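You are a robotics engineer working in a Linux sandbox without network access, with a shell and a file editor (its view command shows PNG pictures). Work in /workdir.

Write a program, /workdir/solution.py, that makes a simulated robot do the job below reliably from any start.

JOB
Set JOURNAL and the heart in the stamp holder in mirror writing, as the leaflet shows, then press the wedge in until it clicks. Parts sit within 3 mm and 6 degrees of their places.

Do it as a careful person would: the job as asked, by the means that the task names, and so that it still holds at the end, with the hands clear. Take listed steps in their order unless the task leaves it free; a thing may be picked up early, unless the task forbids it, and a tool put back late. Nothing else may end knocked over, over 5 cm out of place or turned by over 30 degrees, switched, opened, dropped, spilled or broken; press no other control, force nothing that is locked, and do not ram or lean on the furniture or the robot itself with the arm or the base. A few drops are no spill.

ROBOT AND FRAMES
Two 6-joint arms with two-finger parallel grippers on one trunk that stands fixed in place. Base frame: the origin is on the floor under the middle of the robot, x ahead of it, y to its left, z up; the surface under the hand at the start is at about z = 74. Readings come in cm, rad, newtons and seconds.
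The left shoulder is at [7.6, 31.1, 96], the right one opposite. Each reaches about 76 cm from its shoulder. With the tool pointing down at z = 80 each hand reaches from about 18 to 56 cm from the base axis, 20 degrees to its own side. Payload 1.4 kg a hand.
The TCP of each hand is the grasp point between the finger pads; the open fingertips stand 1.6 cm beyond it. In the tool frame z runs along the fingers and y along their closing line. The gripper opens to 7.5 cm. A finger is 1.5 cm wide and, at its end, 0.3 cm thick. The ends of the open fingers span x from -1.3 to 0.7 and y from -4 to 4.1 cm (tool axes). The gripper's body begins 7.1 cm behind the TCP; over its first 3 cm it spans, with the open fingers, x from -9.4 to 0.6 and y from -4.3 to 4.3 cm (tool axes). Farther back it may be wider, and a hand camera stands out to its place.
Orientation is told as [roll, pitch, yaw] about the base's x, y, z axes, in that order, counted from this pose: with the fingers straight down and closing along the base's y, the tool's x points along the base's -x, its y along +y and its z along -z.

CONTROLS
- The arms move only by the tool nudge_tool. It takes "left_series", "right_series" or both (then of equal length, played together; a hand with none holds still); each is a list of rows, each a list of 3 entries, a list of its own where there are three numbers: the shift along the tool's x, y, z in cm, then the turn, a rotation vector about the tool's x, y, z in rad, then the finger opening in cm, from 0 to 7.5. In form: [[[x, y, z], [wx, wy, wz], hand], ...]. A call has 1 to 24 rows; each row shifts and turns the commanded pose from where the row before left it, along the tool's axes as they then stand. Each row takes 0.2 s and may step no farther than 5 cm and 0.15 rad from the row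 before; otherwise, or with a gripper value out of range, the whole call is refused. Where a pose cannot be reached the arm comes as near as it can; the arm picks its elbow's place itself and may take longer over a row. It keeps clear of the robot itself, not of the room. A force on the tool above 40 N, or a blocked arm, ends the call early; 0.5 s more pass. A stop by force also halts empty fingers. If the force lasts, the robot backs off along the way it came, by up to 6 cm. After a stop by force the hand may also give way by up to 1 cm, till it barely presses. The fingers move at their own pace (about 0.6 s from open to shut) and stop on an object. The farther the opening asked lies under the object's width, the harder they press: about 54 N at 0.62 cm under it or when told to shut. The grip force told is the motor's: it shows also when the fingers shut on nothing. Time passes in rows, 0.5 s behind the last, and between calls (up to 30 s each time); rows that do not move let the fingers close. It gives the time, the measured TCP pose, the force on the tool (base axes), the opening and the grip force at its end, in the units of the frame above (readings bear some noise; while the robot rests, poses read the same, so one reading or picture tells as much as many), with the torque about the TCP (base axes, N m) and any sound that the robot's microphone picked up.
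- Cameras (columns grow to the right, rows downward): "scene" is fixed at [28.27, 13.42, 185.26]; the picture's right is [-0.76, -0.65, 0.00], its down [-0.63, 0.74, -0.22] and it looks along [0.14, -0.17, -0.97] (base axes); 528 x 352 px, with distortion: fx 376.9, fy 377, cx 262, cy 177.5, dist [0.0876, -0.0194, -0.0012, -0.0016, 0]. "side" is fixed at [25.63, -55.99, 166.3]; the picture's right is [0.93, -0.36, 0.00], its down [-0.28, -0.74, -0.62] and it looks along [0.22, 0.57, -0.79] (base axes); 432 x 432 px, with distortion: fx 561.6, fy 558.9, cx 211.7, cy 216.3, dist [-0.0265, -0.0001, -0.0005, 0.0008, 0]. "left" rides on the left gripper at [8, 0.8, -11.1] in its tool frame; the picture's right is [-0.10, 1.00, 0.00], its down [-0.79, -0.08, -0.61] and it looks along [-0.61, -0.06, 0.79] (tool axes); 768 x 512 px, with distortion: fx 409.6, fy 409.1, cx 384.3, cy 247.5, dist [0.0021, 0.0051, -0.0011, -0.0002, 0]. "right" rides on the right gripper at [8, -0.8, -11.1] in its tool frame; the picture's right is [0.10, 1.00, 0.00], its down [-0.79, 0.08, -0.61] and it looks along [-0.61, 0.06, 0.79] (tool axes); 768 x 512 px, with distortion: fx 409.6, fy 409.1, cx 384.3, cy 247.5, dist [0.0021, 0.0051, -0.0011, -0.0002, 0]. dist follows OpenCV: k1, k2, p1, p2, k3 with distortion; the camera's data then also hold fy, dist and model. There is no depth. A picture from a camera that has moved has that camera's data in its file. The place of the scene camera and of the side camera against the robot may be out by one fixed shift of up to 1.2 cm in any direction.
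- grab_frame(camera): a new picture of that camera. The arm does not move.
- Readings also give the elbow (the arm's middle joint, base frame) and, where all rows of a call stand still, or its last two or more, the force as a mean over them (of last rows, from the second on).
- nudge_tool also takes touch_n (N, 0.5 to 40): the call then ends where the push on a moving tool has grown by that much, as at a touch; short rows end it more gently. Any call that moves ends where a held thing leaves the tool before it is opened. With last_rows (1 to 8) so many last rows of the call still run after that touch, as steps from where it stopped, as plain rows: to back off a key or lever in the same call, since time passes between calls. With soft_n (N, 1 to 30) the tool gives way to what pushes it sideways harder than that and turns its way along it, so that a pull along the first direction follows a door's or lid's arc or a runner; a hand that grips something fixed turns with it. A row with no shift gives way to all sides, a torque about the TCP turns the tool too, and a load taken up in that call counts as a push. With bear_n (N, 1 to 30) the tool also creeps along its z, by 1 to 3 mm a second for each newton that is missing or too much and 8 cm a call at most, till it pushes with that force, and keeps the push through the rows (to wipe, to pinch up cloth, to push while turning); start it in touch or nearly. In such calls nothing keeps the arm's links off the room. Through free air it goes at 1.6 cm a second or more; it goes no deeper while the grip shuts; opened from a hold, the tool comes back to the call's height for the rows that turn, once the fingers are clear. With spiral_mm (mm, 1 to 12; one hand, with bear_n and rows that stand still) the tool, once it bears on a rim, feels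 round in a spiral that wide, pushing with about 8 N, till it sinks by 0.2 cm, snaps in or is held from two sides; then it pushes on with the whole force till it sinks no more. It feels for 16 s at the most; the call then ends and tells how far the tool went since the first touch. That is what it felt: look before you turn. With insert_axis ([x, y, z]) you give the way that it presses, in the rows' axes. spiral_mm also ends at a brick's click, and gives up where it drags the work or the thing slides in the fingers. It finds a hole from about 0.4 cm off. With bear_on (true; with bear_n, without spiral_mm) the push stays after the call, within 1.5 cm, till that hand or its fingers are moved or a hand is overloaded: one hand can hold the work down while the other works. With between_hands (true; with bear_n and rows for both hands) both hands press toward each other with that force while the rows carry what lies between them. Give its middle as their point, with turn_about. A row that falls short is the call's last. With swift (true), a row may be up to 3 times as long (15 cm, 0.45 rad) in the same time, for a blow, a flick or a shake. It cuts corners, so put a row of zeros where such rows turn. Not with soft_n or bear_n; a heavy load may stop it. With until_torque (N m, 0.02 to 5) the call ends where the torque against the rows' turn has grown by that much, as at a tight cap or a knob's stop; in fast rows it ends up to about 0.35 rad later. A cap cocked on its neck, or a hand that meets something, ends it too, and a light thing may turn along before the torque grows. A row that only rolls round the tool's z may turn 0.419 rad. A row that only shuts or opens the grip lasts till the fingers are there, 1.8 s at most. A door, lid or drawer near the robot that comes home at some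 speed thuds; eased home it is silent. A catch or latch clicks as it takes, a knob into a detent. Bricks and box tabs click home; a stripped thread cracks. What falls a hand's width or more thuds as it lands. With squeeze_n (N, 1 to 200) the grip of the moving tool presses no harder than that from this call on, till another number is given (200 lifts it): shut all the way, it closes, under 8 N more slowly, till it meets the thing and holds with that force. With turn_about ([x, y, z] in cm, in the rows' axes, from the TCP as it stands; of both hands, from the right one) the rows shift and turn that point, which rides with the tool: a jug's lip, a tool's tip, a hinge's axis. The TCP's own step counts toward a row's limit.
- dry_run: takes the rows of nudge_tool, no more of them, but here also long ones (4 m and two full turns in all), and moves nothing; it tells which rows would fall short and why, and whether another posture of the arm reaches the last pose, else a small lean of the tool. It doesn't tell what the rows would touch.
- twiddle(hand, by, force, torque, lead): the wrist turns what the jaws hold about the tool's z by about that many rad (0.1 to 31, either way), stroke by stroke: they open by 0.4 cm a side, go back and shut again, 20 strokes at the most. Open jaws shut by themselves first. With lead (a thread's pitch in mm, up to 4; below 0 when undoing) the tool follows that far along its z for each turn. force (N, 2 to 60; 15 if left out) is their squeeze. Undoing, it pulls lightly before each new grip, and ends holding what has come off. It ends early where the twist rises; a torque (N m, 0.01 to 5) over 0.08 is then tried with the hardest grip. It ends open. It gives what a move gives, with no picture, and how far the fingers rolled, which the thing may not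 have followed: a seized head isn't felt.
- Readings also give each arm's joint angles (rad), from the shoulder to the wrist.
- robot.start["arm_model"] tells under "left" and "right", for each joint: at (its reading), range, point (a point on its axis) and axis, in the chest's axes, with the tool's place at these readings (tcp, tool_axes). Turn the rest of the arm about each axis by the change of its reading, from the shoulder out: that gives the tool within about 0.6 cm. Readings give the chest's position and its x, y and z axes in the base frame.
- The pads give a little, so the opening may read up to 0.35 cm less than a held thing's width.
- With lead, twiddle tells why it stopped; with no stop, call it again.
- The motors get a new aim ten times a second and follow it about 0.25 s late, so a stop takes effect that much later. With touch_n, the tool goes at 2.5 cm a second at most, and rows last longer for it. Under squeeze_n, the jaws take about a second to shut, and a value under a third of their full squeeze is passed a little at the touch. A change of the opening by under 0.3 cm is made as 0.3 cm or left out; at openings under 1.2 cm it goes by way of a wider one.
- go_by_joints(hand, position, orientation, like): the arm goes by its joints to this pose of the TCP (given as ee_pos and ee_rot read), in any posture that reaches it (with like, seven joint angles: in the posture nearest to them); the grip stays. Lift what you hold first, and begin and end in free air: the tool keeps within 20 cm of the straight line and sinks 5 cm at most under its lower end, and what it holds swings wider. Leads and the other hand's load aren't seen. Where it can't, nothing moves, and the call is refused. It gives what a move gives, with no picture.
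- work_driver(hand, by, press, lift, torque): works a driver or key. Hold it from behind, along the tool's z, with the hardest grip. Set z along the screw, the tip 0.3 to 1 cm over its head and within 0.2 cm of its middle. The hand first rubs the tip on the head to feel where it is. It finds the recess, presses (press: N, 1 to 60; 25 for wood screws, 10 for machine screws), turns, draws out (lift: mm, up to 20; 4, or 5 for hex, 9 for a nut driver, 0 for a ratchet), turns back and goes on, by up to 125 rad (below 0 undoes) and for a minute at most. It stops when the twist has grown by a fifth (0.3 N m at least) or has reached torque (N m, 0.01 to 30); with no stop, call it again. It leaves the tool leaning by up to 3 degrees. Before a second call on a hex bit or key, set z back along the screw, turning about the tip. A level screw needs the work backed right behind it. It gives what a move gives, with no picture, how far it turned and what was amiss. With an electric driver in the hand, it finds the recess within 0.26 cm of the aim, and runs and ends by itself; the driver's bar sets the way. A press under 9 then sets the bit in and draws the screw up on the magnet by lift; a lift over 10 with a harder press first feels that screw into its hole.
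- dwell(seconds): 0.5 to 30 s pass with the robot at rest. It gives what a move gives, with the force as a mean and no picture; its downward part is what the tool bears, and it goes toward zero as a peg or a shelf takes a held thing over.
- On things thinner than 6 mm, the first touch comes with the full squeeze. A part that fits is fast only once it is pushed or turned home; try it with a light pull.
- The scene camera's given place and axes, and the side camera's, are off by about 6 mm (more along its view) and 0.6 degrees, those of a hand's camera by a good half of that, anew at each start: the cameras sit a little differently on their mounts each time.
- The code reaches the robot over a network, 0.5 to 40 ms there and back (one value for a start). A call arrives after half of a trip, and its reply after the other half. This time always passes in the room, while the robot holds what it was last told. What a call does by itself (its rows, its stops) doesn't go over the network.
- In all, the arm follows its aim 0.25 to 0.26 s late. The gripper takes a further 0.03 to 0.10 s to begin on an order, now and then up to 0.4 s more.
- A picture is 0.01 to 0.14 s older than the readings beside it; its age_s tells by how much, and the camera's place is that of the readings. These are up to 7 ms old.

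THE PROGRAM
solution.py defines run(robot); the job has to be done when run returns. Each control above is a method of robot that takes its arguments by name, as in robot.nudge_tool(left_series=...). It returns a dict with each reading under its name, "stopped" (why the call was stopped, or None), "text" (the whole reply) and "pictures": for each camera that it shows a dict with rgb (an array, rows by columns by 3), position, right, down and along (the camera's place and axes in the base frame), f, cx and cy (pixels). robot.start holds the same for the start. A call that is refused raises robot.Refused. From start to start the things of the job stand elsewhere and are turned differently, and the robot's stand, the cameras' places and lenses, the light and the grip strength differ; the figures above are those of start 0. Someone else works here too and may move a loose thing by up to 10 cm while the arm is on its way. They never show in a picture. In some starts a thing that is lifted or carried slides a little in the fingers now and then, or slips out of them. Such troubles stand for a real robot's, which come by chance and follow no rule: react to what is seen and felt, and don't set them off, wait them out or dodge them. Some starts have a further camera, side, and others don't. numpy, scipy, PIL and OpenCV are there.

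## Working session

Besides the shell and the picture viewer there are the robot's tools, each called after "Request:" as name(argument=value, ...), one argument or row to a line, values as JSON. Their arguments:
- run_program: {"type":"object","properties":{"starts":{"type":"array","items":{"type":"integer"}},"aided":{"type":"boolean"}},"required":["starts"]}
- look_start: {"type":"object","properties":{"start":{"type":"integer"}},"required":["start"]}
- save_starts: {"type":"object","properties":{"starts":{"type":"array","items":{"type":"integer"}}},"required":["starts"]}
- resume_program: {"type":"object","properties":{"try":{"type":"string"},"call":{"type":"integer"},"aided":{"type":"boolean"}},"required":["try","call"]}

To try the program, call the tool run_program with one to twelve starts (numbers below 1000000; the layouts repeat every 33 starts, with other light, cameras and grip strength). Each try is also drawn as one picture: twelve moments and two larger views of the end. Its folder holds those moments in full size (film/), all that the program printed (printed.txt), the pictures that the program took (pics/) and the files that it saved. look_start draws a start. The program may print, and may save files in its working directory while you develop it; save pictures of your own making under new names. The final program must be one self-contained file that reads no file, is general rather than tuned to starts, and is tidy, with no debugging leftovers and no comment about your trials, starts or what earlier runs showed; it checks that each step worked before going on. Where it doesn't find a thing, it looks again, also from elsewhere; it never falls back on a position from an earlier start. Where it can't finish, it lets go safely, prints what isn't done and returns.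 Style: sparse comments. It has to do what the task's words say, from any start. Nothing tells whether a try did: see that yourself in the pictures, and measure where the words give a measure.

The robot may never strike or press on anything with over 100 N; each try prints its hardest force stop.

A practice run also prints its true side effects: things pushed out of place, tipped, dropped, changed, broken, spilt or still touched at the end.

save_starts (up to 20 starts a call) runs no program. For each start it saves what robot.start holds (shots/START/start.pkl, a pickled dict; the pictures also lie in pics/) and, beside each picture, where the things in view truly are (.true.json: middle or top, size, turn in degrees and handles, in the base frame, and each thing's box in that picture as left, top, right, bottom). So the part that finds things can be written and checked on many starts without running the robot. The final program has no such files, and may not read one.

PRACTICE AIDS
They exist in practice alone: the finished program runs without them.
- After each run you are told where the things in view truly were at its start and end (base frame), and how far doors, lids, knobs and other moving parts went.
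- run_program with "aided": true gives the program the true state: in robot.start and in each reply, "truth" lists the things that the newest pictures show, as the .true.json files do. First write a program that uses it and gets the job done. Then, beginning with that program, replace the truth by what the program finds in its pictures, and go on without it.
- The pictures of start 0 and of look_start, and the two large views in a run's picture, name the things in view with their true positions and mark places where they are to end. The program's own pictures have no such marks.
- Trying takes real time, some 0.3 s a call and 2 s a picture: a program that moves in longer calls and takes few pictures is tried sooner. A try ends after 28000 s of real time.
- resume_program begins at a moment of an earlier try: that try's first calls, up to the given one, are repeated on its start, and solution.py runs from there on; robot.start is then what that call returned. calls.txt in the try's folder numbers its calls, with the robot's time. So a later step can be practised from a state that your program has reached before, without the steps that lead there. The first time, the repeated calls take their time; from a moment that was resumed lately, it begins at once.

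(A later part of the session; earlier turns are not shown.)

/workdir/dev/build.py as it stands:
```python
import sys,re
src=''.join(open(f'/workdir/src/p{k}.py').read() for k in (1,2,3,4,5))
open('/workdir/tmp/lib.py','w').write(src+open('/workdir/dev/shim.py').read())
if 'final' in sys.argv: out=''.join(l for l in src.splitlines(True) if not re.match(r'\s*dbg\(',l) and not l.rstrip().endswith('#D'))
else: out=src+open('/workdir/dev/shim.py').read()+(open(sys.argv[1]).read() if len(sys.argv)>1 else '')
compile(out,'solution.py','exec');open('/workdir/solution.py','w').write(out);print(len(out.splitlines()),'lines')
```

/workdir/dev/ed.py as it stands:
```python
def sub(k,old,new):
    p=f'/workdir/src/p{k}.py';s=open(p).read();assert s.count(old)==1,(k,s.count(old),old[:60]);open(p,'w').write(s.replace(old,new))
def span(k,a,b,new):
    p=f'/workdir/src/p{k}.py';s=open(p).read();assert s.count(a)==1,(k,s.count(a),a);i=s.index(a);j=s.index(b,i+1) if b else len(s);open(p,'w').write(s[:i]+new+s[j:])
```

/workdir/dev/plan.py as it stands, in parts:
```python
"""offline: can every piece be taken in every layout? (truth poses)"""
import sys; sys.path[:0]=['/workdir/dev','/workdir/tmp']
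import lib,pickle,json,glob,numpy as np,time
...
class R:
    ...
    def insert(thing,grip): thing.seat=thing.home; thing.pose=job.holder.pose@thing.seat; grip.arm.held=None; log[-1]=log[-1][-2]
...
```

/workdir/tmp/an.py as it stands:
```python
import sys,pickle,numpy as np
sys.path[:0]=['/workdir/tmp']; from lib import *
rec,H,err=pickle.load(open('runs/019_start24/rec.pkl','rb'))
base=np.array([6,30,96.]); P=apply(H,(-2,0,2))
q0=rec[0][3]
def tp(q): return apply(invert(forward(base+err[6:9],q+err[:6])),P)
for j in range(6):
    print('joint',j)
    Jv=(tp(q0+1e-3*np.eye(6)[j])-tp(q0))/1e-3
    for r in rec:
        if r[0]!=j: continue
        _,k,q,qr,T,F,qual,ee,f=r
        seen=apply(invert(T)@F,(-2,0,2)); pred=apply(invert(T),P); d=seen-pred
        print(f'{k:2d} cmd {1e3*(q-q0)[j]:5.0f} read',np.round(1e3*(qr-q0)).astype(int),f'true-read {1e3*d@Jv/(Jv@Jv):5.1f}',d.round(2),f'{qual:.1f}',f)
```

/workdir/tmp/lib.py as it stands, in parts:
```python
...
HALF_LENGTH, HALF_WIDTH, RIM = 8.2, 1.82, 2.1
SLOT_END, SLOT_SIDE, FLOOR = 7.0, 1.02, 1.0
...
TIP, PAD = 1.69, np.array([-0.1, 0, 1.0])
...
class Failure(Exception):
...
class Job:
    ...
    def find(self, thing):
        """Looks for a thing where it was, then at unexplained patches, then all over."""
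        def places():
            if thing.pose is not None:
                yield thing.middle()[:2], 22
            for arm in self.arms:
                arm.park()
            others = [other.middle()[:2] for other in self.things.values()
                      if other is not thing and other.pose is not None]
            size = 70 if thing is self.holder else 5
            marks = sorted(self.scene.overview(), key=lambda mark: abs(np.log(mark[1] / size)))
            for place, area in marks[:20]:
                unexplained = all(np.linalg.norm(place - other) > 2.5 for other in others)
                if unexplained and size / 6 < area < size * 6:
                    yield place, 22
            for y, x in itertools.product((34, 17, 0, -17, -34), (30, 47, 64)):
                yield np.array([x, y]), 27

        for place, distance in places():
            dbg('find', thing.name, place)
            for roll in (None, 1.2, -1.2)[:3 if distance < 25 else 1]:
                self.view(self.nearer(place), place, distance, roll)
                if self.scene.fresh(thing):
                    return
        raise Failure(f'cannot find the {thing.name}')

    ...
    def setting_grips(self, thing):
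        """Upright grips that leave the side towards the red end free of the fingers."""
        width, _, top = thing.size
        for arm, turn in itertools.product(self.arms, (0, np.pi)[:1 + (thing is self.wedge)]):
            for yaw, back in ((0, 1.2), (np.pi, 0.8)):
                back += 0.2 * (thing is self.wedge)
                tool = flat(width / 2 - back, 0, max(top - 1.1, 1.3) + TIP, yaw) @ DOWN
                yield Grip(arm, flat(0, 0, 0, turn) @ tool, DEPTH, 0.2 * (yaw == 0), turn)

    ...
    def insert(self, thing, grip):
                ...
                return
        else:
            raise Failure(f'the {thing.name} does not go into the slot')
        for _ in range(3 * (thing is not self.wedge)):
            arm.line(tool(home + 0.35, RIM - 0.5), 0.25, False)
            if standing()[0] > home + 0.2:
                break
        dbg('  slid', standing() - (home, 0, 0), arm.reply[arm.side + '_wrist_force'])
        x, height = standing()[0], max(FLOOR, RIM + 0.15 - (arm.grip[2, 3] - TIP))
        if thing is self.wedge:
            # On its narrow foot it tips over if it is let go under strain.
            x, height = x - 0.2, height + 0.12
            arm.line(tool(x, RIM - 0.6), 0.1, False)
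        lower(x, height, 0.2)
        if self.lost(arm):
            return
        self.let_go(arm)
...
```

```bash
cd /workdir && cat > tmp/e3.py <<'E'
import sys; sys.path.insert(0,'/workdir/dev')
from ed import *
sub(5,'max(top - 1.1, 1.3) + TIP','max(top - 1.0, 1.3) + TIP')
sub(5,'max(FLOOR, RIM + 0.15 - (arm.grip[2, 3] - TIP))','max(FLOOR, RIM - (arm.grip[2, 3] - TIP))')
sub(5,"""        raise Failure(f'cannot find the {thing.name}')""","""        thing.seat = None
        raise Failure(f'cannot find the {thing.name}')""")
E
python tmp/e3.py && python dev/build.py && python dev/plan.py 2>&1 | tail -4 | cut -c1-200; python dev/an.py 043 | cut -c1-220
```

```text
1781 lines
29 ho:r20 l l r r l l l r r 0s
30 ho:r29e ho:r0 l l r r l l l r r 2s
31 ho:l39 J:l0 r l r R:r11 r l l l r r 1s
32 ho:r20 l l U:r11 r R:r20 r N:l0 l A:l0 l L:l0 l r r 2s
043_start17 10 picks 24 N 56:find J 83:find O 159:find N 264:press
043_start81 4 picks 0 N 19:find holder 32:STOP  32:find holder 88:find J 96:find J 102:find J 108:find J 111:find J 113:find J 115:find J 117:find J 119:find J 121:find J 123:find J 125:find J 127:find J 130:find J 132:f
043_start101 13 picks 16 N 52:find J 77:find O 95:low1.60 U 157:find N 291:press
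043_start125 10 picks 24 N 28:down0.44 57:find J 84:find O 158:find N 184:find A 268:press
043_start138 12 picks 24 N 72:find J 96:find O 181:find N 276:low1.60 wedge 277:low1.60 wedge 290:press
043_start145 13 picks 16 N 18:find holder 75:find J 116:find O 187:find N 307:press
043_start153 14 picks 16 N 84:find J 110:find O 301:press
043_start155 13 picks 28 N 53:find J 92:find O 150:repick N 152:repick N 175:find N 199:find A 222:find L 280:press
```

```bash
cd /workdir && grep -v -e ends -e like runs/043_start155/dbg.txt | awk '$1>=146 && $1<=162' | cut -c1-140; echo; grep -v -e ends -e like runs/043_start138/dbg.txt | awk '$1>=272 && $1<=282' | cut -c1-120
```

```text
147  at grip [ 0.01 -0.    0.06]
148  shut 0.00 [0.   0.   0.04]
150 PICK N left [40.39 23.97 74.41] -1.37 tilt 0.00 span 1.80 at [-0.36  0.    3.09]
152  look left N0.7 E0.9  w [ 0. -0. -0.]
152 PICK N left [47.67 20.84 74.4 ] -1.38 tilt 0.00 span 1.80 at [-0.36  0.    3.09]
154  look left ho0.7 N0.9 E0.8  w [ 0.02 -0.03  0.  ]
156  at grip [ 0.02  0.12 -0.07]
157  shut 1.71 [-0.05  0.02 -0.04]
158   hand N 0.54 35 [0.02 0.01 0.02 0.   0.   0.  ]
158  look left ho0.8 E0.9  w [0. 0. 0.]
160   hand N 0.53 34 [ 0.02 -0.02  0.   -0.    0.01  0.  ]
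160  look left ho0.8  w [0.   0.   0.01]
160 INSERT N [-3.47  0.07  4.72] 0.06
162   lower 2.85 [-0.05 -0.03  0.07] [0.1, 0.2, 0.2]

272   hand wedge 0.18 49 [ 0.01 -0.01 -0.   -0.    0.01 -0.  ]
272  look right ho0.7 L@-3.35,-0.01 heart@-5.26,-0.01 w [ 0.   -0.02 -0.  ]
272   hover [0.02 0.19 2.79]
275   ready [0.01 0.02 2.57]
276   lower 1.60 [-0.    0.08  0.38] [-0.7, -1.5, 1.8]
277   lower 1.60 [0.1  0.13 0.34] [3.0, 5.2, 1.0]
278   lower 1.60 [0.08 0.04 0.08] [-0.9, -3.8, 0.7]
278   slid [0.03 0.04 1.68] [-0.9, -3.8, 0.7]
280   lower 1.12 [ 0.22 -0.05  0.13] [-0.8, -1.7, 0.1]
```

Request:
run_program(
  starts=[81,156,157,158,159,160,161,162,163,164,165],
  aided=true,
)

```text
start 81: the program ran to its end; ended at 522 s after 336 calls; force stops 0; side effects: none; picture: runs/044_start81/film.png
truly, at the start (base frame, cm): stamp holder middle [44.9, -4.8, 75.0], turned 108.0 degrees; letter j block middle [63.7, 9.0, 75.6], turned -91.0 degrees; letter o block middle [57.7, 9.1, 75.6], turned -91.0 degrees; letter u block middle [43.2, -23.8, 75.6], turned -72.0 degrees; letter r block middle [49.0, -22.0, 75.6], turned -72.0 degrees; letter n block middle [57.8, 14.6, 75.6], turned -91.0 degrees; letter a block middle [63.9, 20.0, 75.6], turned -91.0 degrees; letter l block middle [57.9, 20.1, 75.6], turned -91.0 degrees; heart block middle [44.9, -29.1, 75.6], turned -72.0 degrees; locking wedge middle [46.6, -34.3, 75.5], turned -72.0 degrees; white type tray middle [47.8, -28.1, 74.4], turned -72.0 degrees; letter t block middle [52.3, -32.5, 75.6], turned -72.0 degrees; letter s block middle [50.6, -27.2, 75.6], turned -72.0 degrees
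truly, at the end (base frame, cm): stamp holder middle [31.4, -0.6, 75.0], turned -88.0 degrees; letter j block middle [31.6, -7.0, 76.2], turned -88.0 degrees; letter o block middle [31.5, -5.5, 76.2], turned -88.0 degrees; letter u block middle [31.5, -3.9, 76.2], turned -88.0 degrees; letter r block middle [31.4, -2.3, 76.2], turned -88.0 degrees; letter n block middle [31.4, -0.6, 76.2], turned -88.0 degrees; letter a block middle [31.3, 1.0, 76.2], turned -88.0 degrees; letter l block middle [31.3, 2.5, 76.2], turned -88.0 degrees; heart block middle [31.2, 4.0, 76.2], turned -88.0 degrees; locking wedge middle [31.2, 5.6, 76.1], turned 92.0 degrees; white type tray middle [47.8, -28.1, 74.4], turned -72.0 degrees; letter t block middle [52.3, -32.5, 75.6], turned -72.0 degrees; letter s block middle [50.6, -27.2, 75.6], turned -72.0 degrees
done
calls 337 real 468

start 156: the program ran to its end; ended at 522 s after 353 calls; force stops 0; side effects: none; picture: runs/044_start156/film.png
truly, at the start (base frame, cm): stamp holder middle [68.2, -3.9, 75.0], turned -98.0 degrees; letter j block middle [55.8, 9.2, 75.6], turned -102.0 degrees; letter o block middle [49.9, 10.4, 75.6], turned -102.0 degrees; letter u block middle [57.9, -22.3, 75.6], turned -117.0 degrees; letter r block middle [63.3, -25.0, 75.6], turned -117.0 degrees; letter n block middle [51.0, 15.8, 75.6], turned -102.0 degrees; letter a block middle [58.0, 19.9, 75.6], turned -102.0 degrees; letter l block middle [52.1, 21.1, 75.6], turned -102.0 degrees; heart block middle [55.5, -27.3, 75.6], turned -117.0 degrees; locking wedge middle [53.0, -32.2, 75.5], turned -117.0 degrees; letter t block middle [58.4, -34.9, 75.6], turned -117.0 degrees
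truly, at the end (base frame, cm): stamp holder middle [30.0, -0.9, 75.0], turned -91.0 degrees; letter j block middle [29.9, -7.3, 76.2], turned -91.0 degrees; letter o block middle [29.9, -5.8, 76.2], turned -91.0 degrees; letter u block middle [30.0, -4.2, 76.2], turned -91.0 degrees; letter r block middle [30.0, -2.5, 76.2], turned -91.0 degrees; letter n block middle [30.0, -0.9, 76.2], turned -91.0 degrees; letter a block middle [30.0, 0.7, 76.2], turned -91.0 degrees; letter l block middle [30.0, 2.2, 76.2], turned -91.0 degrees; heart block middle [30.0, 3.7, 76.2], turned -91.0 degrees; locking wedge middle [30.1, 5.4, 76.1], turned -91.0 degrees; letter t block middle [58.4, -34.9, 75.6], turned -117.0 degrees; white type tray middle [58.1, -28.6, 74.4], turned -117.0 degrees; letter s block middle [60.8, -29.9, 75.6], turned -117.0 degrees
done
calls 354 real 482

start 157: the program ran to its end; ended at 444 s after 292 calls; force stops 0; side effects: none; picture: runs/044_start157/film.png
truly, at the start (base frame, cm): stamp holder middle [68.8, -27.1, 75.0], turned 75.0 degrees; letter j block middle [48.7, 6.7, 75.6], turned -63.0 degrees; letter o block middle [43.4, 3.9, 75.6], turned -63.0 degrees; letter u block middle [38.4, -20.6, 75.6], turned -58.0 degrees; letter r block middle [43.5, -17.5, 75.6], turned -58.0 degrees; letter n block middle [40.9, 8.8, 75.6], turned -63.0 degrees; letter a block middle [43.7, 16.5, 75.6], turned -63.0 degrees; letter l block middle [38.4, 13.7, 75.6], turned -63.0 degrees; heart block middle [41.3, -25.3, 75.6], turned -58.0 degrees; locking wedge middle [44.2, -30.0, 75.5], turned -58.0 degrees; white type tray middle [43.8, -23.8, 74.4], turned -58.0 degrees; letter s block middle [46.4, -22.2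, 75.6], turned -58.0 degrees; letter t block middle [49.3, -26.9, 75.6], turned -58.0 degrees; letter e block middle [46.2, 11.6, 75.6], turned -63.0 degrees; grey type tray middle [43.5, 10.2, 74.4], turned -63.0 degrees
truly, at the end (base frame, cm): stamp holder middle [31.3, -0.4, 75.0], turned -90.0 degrees; letter j block middle [31.3, -6.7, 76.2], turned -90.0 degrees; letter o block middle [31.3, -5.3, 76.2], turned -90.0 degrees; letter u block middle [31.3, -3.6, 76.2], turned -90.0 degrees; letter r block middle [31.3, -2.0, 76.2], turned -90.0 degrees; letter n block middle [31.3, -0.3, 76.2], turned -90.0 degrees; letter a block middle [31.3, 1.3, 76.2], turned -90.0 degrees; letter l block middle [31.3, 2.8, 76.2], turned -90.0 degrees; heart block middle [31.3, 4.3, 76.2], turned -90.0 degrees; locking wedge middle [31.3, 5.9, 76.1], turned 90.0 degrees; white type tray middle [43.9, -23.8, 74.4], turned -58.0 degrees; letter t block middle [49.3, -26.9, 75.6], turned -58.0 degrees; letter s block middle [46.4, -22.2, 75.6], turned -58.0 degrees
done
calls 293 real 415

start 158: the program ran to its end; ended at 206 s after 130 calls; force stops 0; side effects: none; picture: runs/044_start158/film.png
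truly, at the start (base frame, cm): stamp holder middle [55.5, -4.0, 75.0], turned 82.0 degrees; letter j block middle [49.4, 14.5, 75.6], turned -106.0 degrees; letter o block middle [43.7, 16.1, 75.6], turned -106.0 degrees; letter u block middle [47.8, -24.5, 75.6], turned -108.0 degrees; letter r block middle [53.6, -26.4, 75.6], turned -108.0 degrees; letter n block middle [45.2, 21.4, 75.6], turned -106.0 degrees; letter a block middle [52.4, 25.1, 75.6], turned -106.0 degrees; letter l block middle [46.7, 26.7, 75.6], turned -106.0 degrees; heart block middle [46.2, -29.8, 75.6], turned -108.0 degrees; locking wedge middle [44.5, -35.0, 75.5], turned -108.0 degrees; letter t block middle [50.2, -36.8, 75.6], turned -108.0 degrees; white type tray middle [49.0, -30.7, 74.4], turned -108.0 degrees; letter s block middle [51.9, -31.6, 75.6], turned -108.0 degrees; grey type tray middle [48.0, 20.6, 74.4], turned -106.0 degrees; letter e block middle [50.9, 19.8, 75.6], turned -106.0 degrees
truly, at the end (base frame, cm): stamp holder middle [31.0, 0.8, 75.0], turned -91.0 degrees; letter j block middle [30.9, -5.5, 76.3], turned -91.0 degrees; letter o block middle [39.4, -2.4, 75.3], turned -121.0 degrees; letter u block middle [47.8, -24.5, 75.6], turned -108.0 degrees; letter r block middle [53.6, -26.4, 75.6], turned -108.0 degrees; letter n block middle [45.2, 21.4, 75.6], turned -106.0 degrees; letter a block middle [52.4, 25.1, 75.6], turned -106.0 degrees; letter l block middle [46.7, 26.7, 75.6], turned -106.0 degrees; heart block middle [46.2, -29.8, 75.6], turned -108.0 degrees; locking wedge middle [44.5, -35.0, 75.5], turned -108.0 degrees; letter t block middle [50.2, -36.8, 75.6], turned -108.0 degrees; white type tray middle [49.0, -30.7, 74.4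], turned -108.0 degrees; letter s block middle [51.9, -31.6, 75.6], turned -108.0 degrees; grey type tray middle [48.0, 20.6, 74.4], turned -106.0 degrees; letter e block middle [50.9, 19.8, 75.6], turned -106.0 degrees
stopped: the O does not go into the slot
not done: set the O, set the U, set the R, set the N, set the A, set the L, set the heart, set the wedge, press the wedge in
calls 131 real 199

start 159: the program ran to its end; ended at 424 s after 281 calls; force stops 0; side effects: none; picture: runs/044_start159/film.png
truly, at the start (base frame, cm): stamp holder middle [60.5, -5.1, 75.0], turned 70.0 degrees; letter j block middle [53.9, 21.6, 75.6], turned -101.0 degrees; letter o block middle [48.1, 22.8, 75.6], turned -101.0 degrees; letter u block middle [39.6, -6.3, 75.6], turned -111.0 degrees; letter r block middle [45.2, -8.5, 75.6], turned -111.0 degrees; letter n block middle [49.1, 28.1, 75.6], turned -101.0 degrees; letter a block middle [56.1, 32.4, 75.6], turned -101.0 degrees; letter l block middle [50.2, 33.5, 75.6], turned -101.0 degrees; heart block middle [37.6, -11.4, 75.6], turned -111.0 degrees; locking wedge middle [35.6, -16.6, 75.5], turned -111.0 degrees; letter t block middle [41.2, -18.7, 75.6], turned -111.0 degrees; white type tray middle [40.4, -12.5, 74.4], turned -111.0 degrees; letter s block middle [43.2, -13.6, 75.6], turned -111.0 degrees; grey type tray middle [52.1, 27.6, 74.4], turned -101.0 degrees; letter e block middle [55.0, 27.0, 75.6], turned -101.0 degrees
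truly, at the end (base frame, cm): stamp holder middle [29.9, -1.2, 75.0], turned -91.0 degrees; letter j block middle [29.8, -7.5, 76.2], turned -91.0 degrees; letter o block middle [29.9, -6.1, 76.2], turned -91.0 degrees; letter u block middle [29.9, -4.4, 76.2], turned -91.0 degrees; letter r block middle [29.9, -2.8, 76.2], turned -91.0 degrees; letter n block middle [29.9, -1.1, 76.2], turned -91.0 degrees; letter a block middle [30.0, 0.5, 76.2], turned -91.0 degrees; letter l block middle [30.0, 2.0, 76.2], turned -91.0 degrees; heart block middle [30.0, 3.5, 76.2], turned -91.0 degrees; locking wedge middle [30.1, 5.1, 76.1], turned -90.0 degrees; letter t block middle [41.2, -18.7, 75.6], turned -111.0 degrees; grey type tray middle [52.1, 27.6, 74.4], turned -101.0 degrees; letter e block middle [55.0, 27.0, 75.6], turned -101.0 degrees; letter s block middle [43.2, -13.6, 75.6], turned -111.0 degrees; white type tray middle [40.4, -12.5, 74.4], turned -111.0 degrees
done
calls 282 real 405

start 160: the program ran to its end; ended at 441 s after 282 calls; force stops 0; side effects: none; picture: runs/044_start160/film.png
truly, at the start (base frame, cm): stamp holder middle [71.0, -23.8, 75.0], turned -85.0 degrees; letter j block middle [47.9, 3.3, 75.6], turned -108.0 degrees; letter o block middle [42.1, 5.1, 75.6], turned -108.0 degrees; letter u block middle [45.5, -27.6, 75.6], turned -76.0 degrees; letter r block middle [51.3, -26.2, 75.6], turned -76.0 degrees; letter n block middle [43.8, 10.4, 75.6], turned -108.0 degrees; letter a block middle [51.3, 13.7, 75.6], turned -108.0 degrees; letter l block middle [45.5, 15.6, 75.6], turned -108.0 degrees; heart block middle [46.8, -33.0, 75.6], turned -76.0 degrees; locking wedge middle [48.1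, -38.3, 75.5], turned -76.0 degrees; white type tray middle [49.7, -32.3, 74.4], turned -76.0 degrees; letter s block middle [52.6, -31.5, 75.6], turned -76.0 degrees; letter t block middle [54.0, -36.9, 75.6], turned -76.0 degrees; letter e block middle [49.6, 8.5, 75.6], turned -108.0 degrees; grey type tray middle [46.7, 9.4, 74.4], turned -108.0 degrees
truly, at the end (base frame, cm): stamp holder middle [32.4, -1.7, 75.0], turned -91.0 degrees; letter j block middle [32.3, -7.9, 76.2], turned -91.0 degrees; letter o block middle [32.3, -6.5, 76.2], turned -91.0 degrees; letter u block middle [32.3, -4.8, 76.2], turned -91.0 degrees; letter r block middle [32.3, -3.2, 76.2], turned -91.0 degrees; letter n block middle [32.4, -1.5, 76.2], turned -91.0 degrees; letter a block middle [32.4, 0.1, 76.2], turned -91.0 degrees; letter l block middle [32.4, 1.6, 76.2], turned -91.0 degrees; heart block middle [32.4, 3.1, 76.2], turned -91.0 degrees; locking wedge middle [32.4, 4.6, 76.1], turned 89.0 degrees; white type tray middle [49.7, -32.3, 74.4], turned -76.0 degrees; letter t block middle [54.0, -36.9, 75.6], turned -76.0 degrees; letter s block middle [52.6, -31.5, 75.6], turned -76.0 degrees
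done
calls 283 real 415

start 161: the program ran to its end; ended at 436 s after 290 calls; force stops 0; side effects: none; picture: runs/044_start161/film.png
truly, at the start (base frame, cm): stamp holder middle [48.0, 3.1, 75.0], turned -177.0 degrees; letter j block middle [45.0, 16.7, 75.6], turned -109.0 degrees; letter o block middle [39.4, 18.7, 75.6], turned -109.0 degrees; letter u block middle [41.5, -22.9, 75.6], turned -81.0 degrees; letter r block middle [47.4, -22.0, 75.6], turned -81.0 degrees; letter n block middle [41.2, 23.9, 75.6], turned -109.0 degrees; letter a block middle [48.7, 27.1, 75.6], turned -109.0 degrees; letter l block middle [43.0, 29.1, 75.6], turned -109.0 degrees; heart block middle [42.4, -28.4, 75.6], turned -81.0 degrees; locking wedge middle [43.3, -33.8, 75.5], turned -81.0 degrees; letter e block middle [46.9, 21.9, 75.6], turned -109.0 degrees; grey type tray middle [44.0, 22.9, 74.4], turned -109.0 degrees; white type tray middle [45.4, -27.9, 74.4], turned -81.0 degrees; letter s block middle [48.3, -27.4, 75.6], turned -81.0 degrees; letter t block middle [49.2, -32.8, 75.6], turned -81.0 degrees
truly, at the end (base frame, cm): stamp holder middle [31.1, -0.5, 75.0], turned -90.0 degrees; letter j block middle [31.1, -6.9, 76.2], turned -90.0 degrees; letter o block middle [31.1, -5.4, 76.2], turned -90.0 degrees; letter u block middle [31.1, -3.7, 76.2], turned -90.0 degrees; letter r block middle [31.1, -2.1, 76.2], turned -90.0 degrees; letter n block middle [31.1, -0.5, 76.2], turned -90.0 degrees; letter a block middle [31.1, 1.2, 76.2], turned -90.0 degrees; letter l block middle [31.0, 2.7, 76.2], turned -90.0 degrees; heart block middle [31.0, 4.1, 76.2], turned -90.0 degrees; locking wedge middle [31.0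, 5.8, 76.1], turned 90.0 degrees; letter t block middle [49.2, -32.8, 75.6], turned -81.0 degrees; white type tray middle [45.4, -27.9, 74.4], turned -81.0 degrees; letter s block middle [48.3, -27.4, 75.6], turned -81.0 degrees; grey type tray middle [44.0, 22.9, 74.4], turned -109.0 degrees; letter e block middle [46.9, 21.9, 75.6], turned -109.0 degrees
done
calls 291 real 400

start 162: the program ran to its end; ended at 434 s after 288 calls; force stops 0; side effects: none; picture: runs/044_start162/film.png
truly, at the start (base frame, cm): stamp holder middle [64.6, -17.6, 75.0], turned 75.0 degrees; letter j block middle [46.5, 2.4, 75.6], turned -99.0 degrees; letter o block middle [40.6, 3.4, 75.6], turned -99.0 degrees; letter u block middle [43.4, -17.8, 75.6], turned -112.0 degrees; letter r block middle [49.0, -20.0, 75.6], turned -112.0 degrees; letter n block middle [41.4, 8.8, 75.6], turned -99.0 degrees; letter a block middle [48.2, 13.3, 75.6], turned -99.0 degrees; letter l block middle [42.3, 14.2, 75.6], turned -99.0 degrees; heart block middle [41.4, -22.9, 75.6], turned -112.0 degrees; locking wedge middle [39.3, -28.0, 75.5], turned -112.0 degrees; grey type tray middle [44.4, 8.3, 74.4], turned -99.0 degrees; letter e block middle [47.4, 7.8, 75.6], turned -99.0 degrees; letter t block middle [44.9, -30.2, 75.6], turned -112.0 degrees; white type tray middle [44.2, -24.0, 74.4], turned -112.0 degrees; letter s block middle [46.9, -25.1, 75.6], turned -112.0 degrees
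truly, at the end (base frame, cm): stamp holder middle [30.9, -0.8, 75.0], turned -91.0 degrees; letter j block middle [30.8, -7.1, 76.2], turned -91.0 degrees; letter o block middle [30.8, -5.6, 76.2], turned -91.0 degrees; letter u block middle [30.8, -4.0, 76.2], turned -91.0 degrees; letter r block middle [30.9, -2.4, 76.2], turned -91.0 degrees; letter n block middle [30.9, -0.7, 76.2], turned -91.0 degrees; letter a block middle [30.9, 0.9, 76.2], turned -91.0 degrees; letter l block middle [31.0, 2.4, 76.2], turned -91.0 degrees; heart block middle [31.0, 3.9, 76.2], turned -91.0 degrees; locking wedge middle [31.0, 5.4, 76.1], turned -93.0 degrees; letter t block middle [44.9, -30.2, 75.6], turned -112.0 degrees; white type tray middle [44.2, -24.0, 74.4], turned -112.0 degrees; letter s block middle [46.9, -25.1, 75.6], turned -112.0 degrees
done
calls 289 real 419

start 163: the program ran to its end; ended at 477 s after 310 calls; force stops 0; side effects: none; picture: runs/044_start163/film.png
truly, at the start (base frame, cm): stamp holder middle [58.4, -2.5, 75.0], turned -86.0 degrees; letter j block middle [54.9, 12.6, 75.6], turned -87.0 degrees; letter o block middle [48.9, 12.3, 75.6], turned -87.0 degrees; letter u block middle [51.6, -18.5, 75.6], turned -127.0 degrees; letter r block middle [56.4, -22.1, 75.6], turned -127.0 degrees; letter n block middle [48.6, 17.8, 75.6], turned -87.0 degrees; letter a block middle [54.3, 23.6, 75.6], turned -87.0 degrees; letter l block middle [48.3, 23.3, 75.6], turned -87.0 degrees; heart block middle [48.3, -22.9, 75.6], turned -127.0 degrees; locking wedge middle [45.0, -27.3, 75.5], turned -127.0 degrees; letter t block middle [49.8, -30.9, 75.6], turned -127.0 degrees; letter s block middle [53.1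, -26.5, 75.6], turned -127.0 degrees; white type tray middle [50.7, -24.7, 74.4], turned -127.0 degrees; grey type tray middle [51.6, 17.9, 74.4], turned -87.0 degrees; letter e block middle [54.6, 18.1, 75.6], turned -87.0 degrees
truly, at the end (base frame, cm): stamp holder middle [32.2, -0.9, 75.0], turned -91.0 degrees; letter j block middle [32.1, -7.3, 76.2], turned -91.0 degrees; letter o block middle [32.1, -5.8, 76.2], turned -91.0 degrees; letter u block middle [32.1, -4.2, 76.2], turned -91.0 degrees; letter r block middle [32.2, -2.6, 76.2], turned -91.0 degrees; letter n block middle [32.2, -0.9, 76.2], turned -91.0 degrees; letter a block middle [32.2, 0.7, 76.2], turned -91.0 degrees; letter l block middle [32.2, 2.2, 76.2], turned -91.0 degrees; heart block middle [32.2, 3.7, 76.2], turned -91.0 degrees; locking wedge middle [32.3, 5.3, 76.1], turned -91.0 degrees; letter t block middle [49.8, -30.9, 75.6], turned -127.0 degrees; white type tray middle [50.7, -24.7, 74.4], turned -127.0 degrees; letter s block middle [53.1, -26.5, 75.6], turned -127.0 degrees; grey type tray middle [51.6, 17.9, 74.4], turned -87.0 degrees; letter e block middle [54.7, 18.1, 75.6], turned -85.0 degrees
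done
calls 311 real 429

start 164: the program ran to its end; ended at 521 s after 332 calls; force stops 0; side effects: none; picture: runs/044_start164/film.png
truly, at the start (base frame, cm): stamp holder middle [48.8, 1.2, 75.0], turned -172.0 degrees; letter j block middle [48.8, 27.2, 75.6], turned -112.0 degrees; letter o block middle [43.3, 29.5, 75.6], turned -112.0 degrees; letter u block middle [55.3, -14.9, 75.6], turned -125.0 degrees; letter r block middle [60.2, -18.3, 75.6], turned -125.0 degrees; letter n block middle [45.4, 34.6, 75.6], turned -112.0 degrees; letter a block middle [53.0, 37.3, 75.6], turned -112.0 degrees; letter l block middle [47.4, 39.6, 75.6], turned -112.0 degrees; heart block middle [52.1, -19.4, 75.6], turned -125.0 degrees; locking wedge middle [49.0, -23.9, 75.5], turned -125.0 degrees; letter e block middle [50.9, 32.3, 75.6], turned -112.0 degrees; grey type tray middle [48.1, 33.4, 74.4], turned -112.0 degrees; letter t block middle [53.9, -27.3, 75.6], turned -125.0 degrees; white type tray middle [54.6, -21.1, 74.4], turned -125.0 degrees; letter s block middle [57.1, -22.8, 75.6], turned -125.0 degrees
truly, at the end (base frame, cm): stamp holder middle [30.3, -2.0, 75.0], turned -89.0 degrees; letter j block middle [30.4, -8.4, 76.2], turned -89.0 degrees; letter o block middle [30.4, -6.9, 76.2], turned -89.0 degrees; letter u block middle [30.4, -5.3, 76.2], turned -89.0 degrees; letter r block middle [30.3, -3.6, 76.2], turned -89.0 degrees; letter n block middle [30.3, -2.0, 76.2], turned -89.0 degrees; letter a block middle [30.3, -0.3, 76.2], turned -89.0 degrees; letter l block middle [30.3, 1.2, 76.2], turned -89.0 degrees; heart block middle [30.2, 2.7, 76.2], turned -89.0 degrees; locking wedge middle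 [30.2, 4.2, 76.1], turned -90.0 degrees; grey type tray middle [48.1, 33.4, 74.4], turned -112.0 degrees; letter e block middle [50.9, 32.3, 75.6], turned -112.0 degrees; letter t block middle [53.9, -27.3, 75.6], turned -125.0 degrees; white type tray middle [54.6, -21.1, 74.4], turned -125.0 degrees; letter s block middle [57.1, -22.8, 75.6], turned -125.0 degrees
done
calls 333 real 463

start 165: the program ran to its end; ended at 494 s after 330 calls; force stops 0; side effects: none; picture: runs/044_start165/film.png
truly, at the start (base frame, cm): stamp holder middle [67.7, 3.2, 75.0], turned -88.0 degrees; letter j block middle [57.5, 17.7, 75.6], turned -53.0 degrees; letter o block middle [52.7, 14.1, 75.6], turned -53.0 degrees; letter u block middle [45.1, -17.8, 75.6], turned -56.0 degrees; letter r block middle [50.1, -14.4, 75.6], turned -56.0 degrees; letter n block middle [49.4, 18.5, 75.6], turned -53.0 degrees; letter a block middle [50.8, 26.5, 75.6], turned -53.0 degrees; letter l block middle [46.1, 22.9, 75.6], turned -53.0 degrees; heart block middle [48.2, -22.3, 75.6], turned -56.0 degrees; locking wedge middle [51.2, -26.9, 75.5], turned -56.0 degrees; white type tray middle [50.6, -20.7, 74.4], turned -56.0 degrees; letter t block middle [56.2, -23.5, 75.6], turned -56.0 degrees
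truly, at the end (base frame, cm): stamp holder middle [29.9, -1.2, 75.0], turned -90.0 degrees; letter j block middle [29.9, -7.6, 76.2], turned -90.0 degrees; letter o block middle [29.9, -6.1, 76.2], turned -90.0 degrees; letter u block middle [29.9, -4.5, 76.2], turned -90.0 degrees; letter r block middle [29.9, -2.8, 76.2], turned -90.0 degrees; letter n block middle [29.9, -1.2, 76.2], turned -90.0 degrees; letter a block middle [29.9, 0.4, 76.2], turned -90.0 degrees; letter l block middle [29.9, 2.0, 76.2], turned -90.0 degrees; heart block middle [29.9, 3.4, 76.2], turned -90.0 degrees; locking wedge middle [29.9, 5.0, 76.1], turned 90.0 degrees; white type tray middle [50.6, -20.7, 74.4], turned -56.0 degrees; letter e block middle [54.2, 22.1, 75.6], turned -53.0 degrees; grey type tray middle [51.8, 20.3, 74.4], turned -53.0 degrees; letter t block middle [56.2, -23.5, 75.6], turned -56.0 degrees; letter s block middle [53.1, -19.0, 75.6], turned -56.0 degrees
done
calls 331 real 445
```

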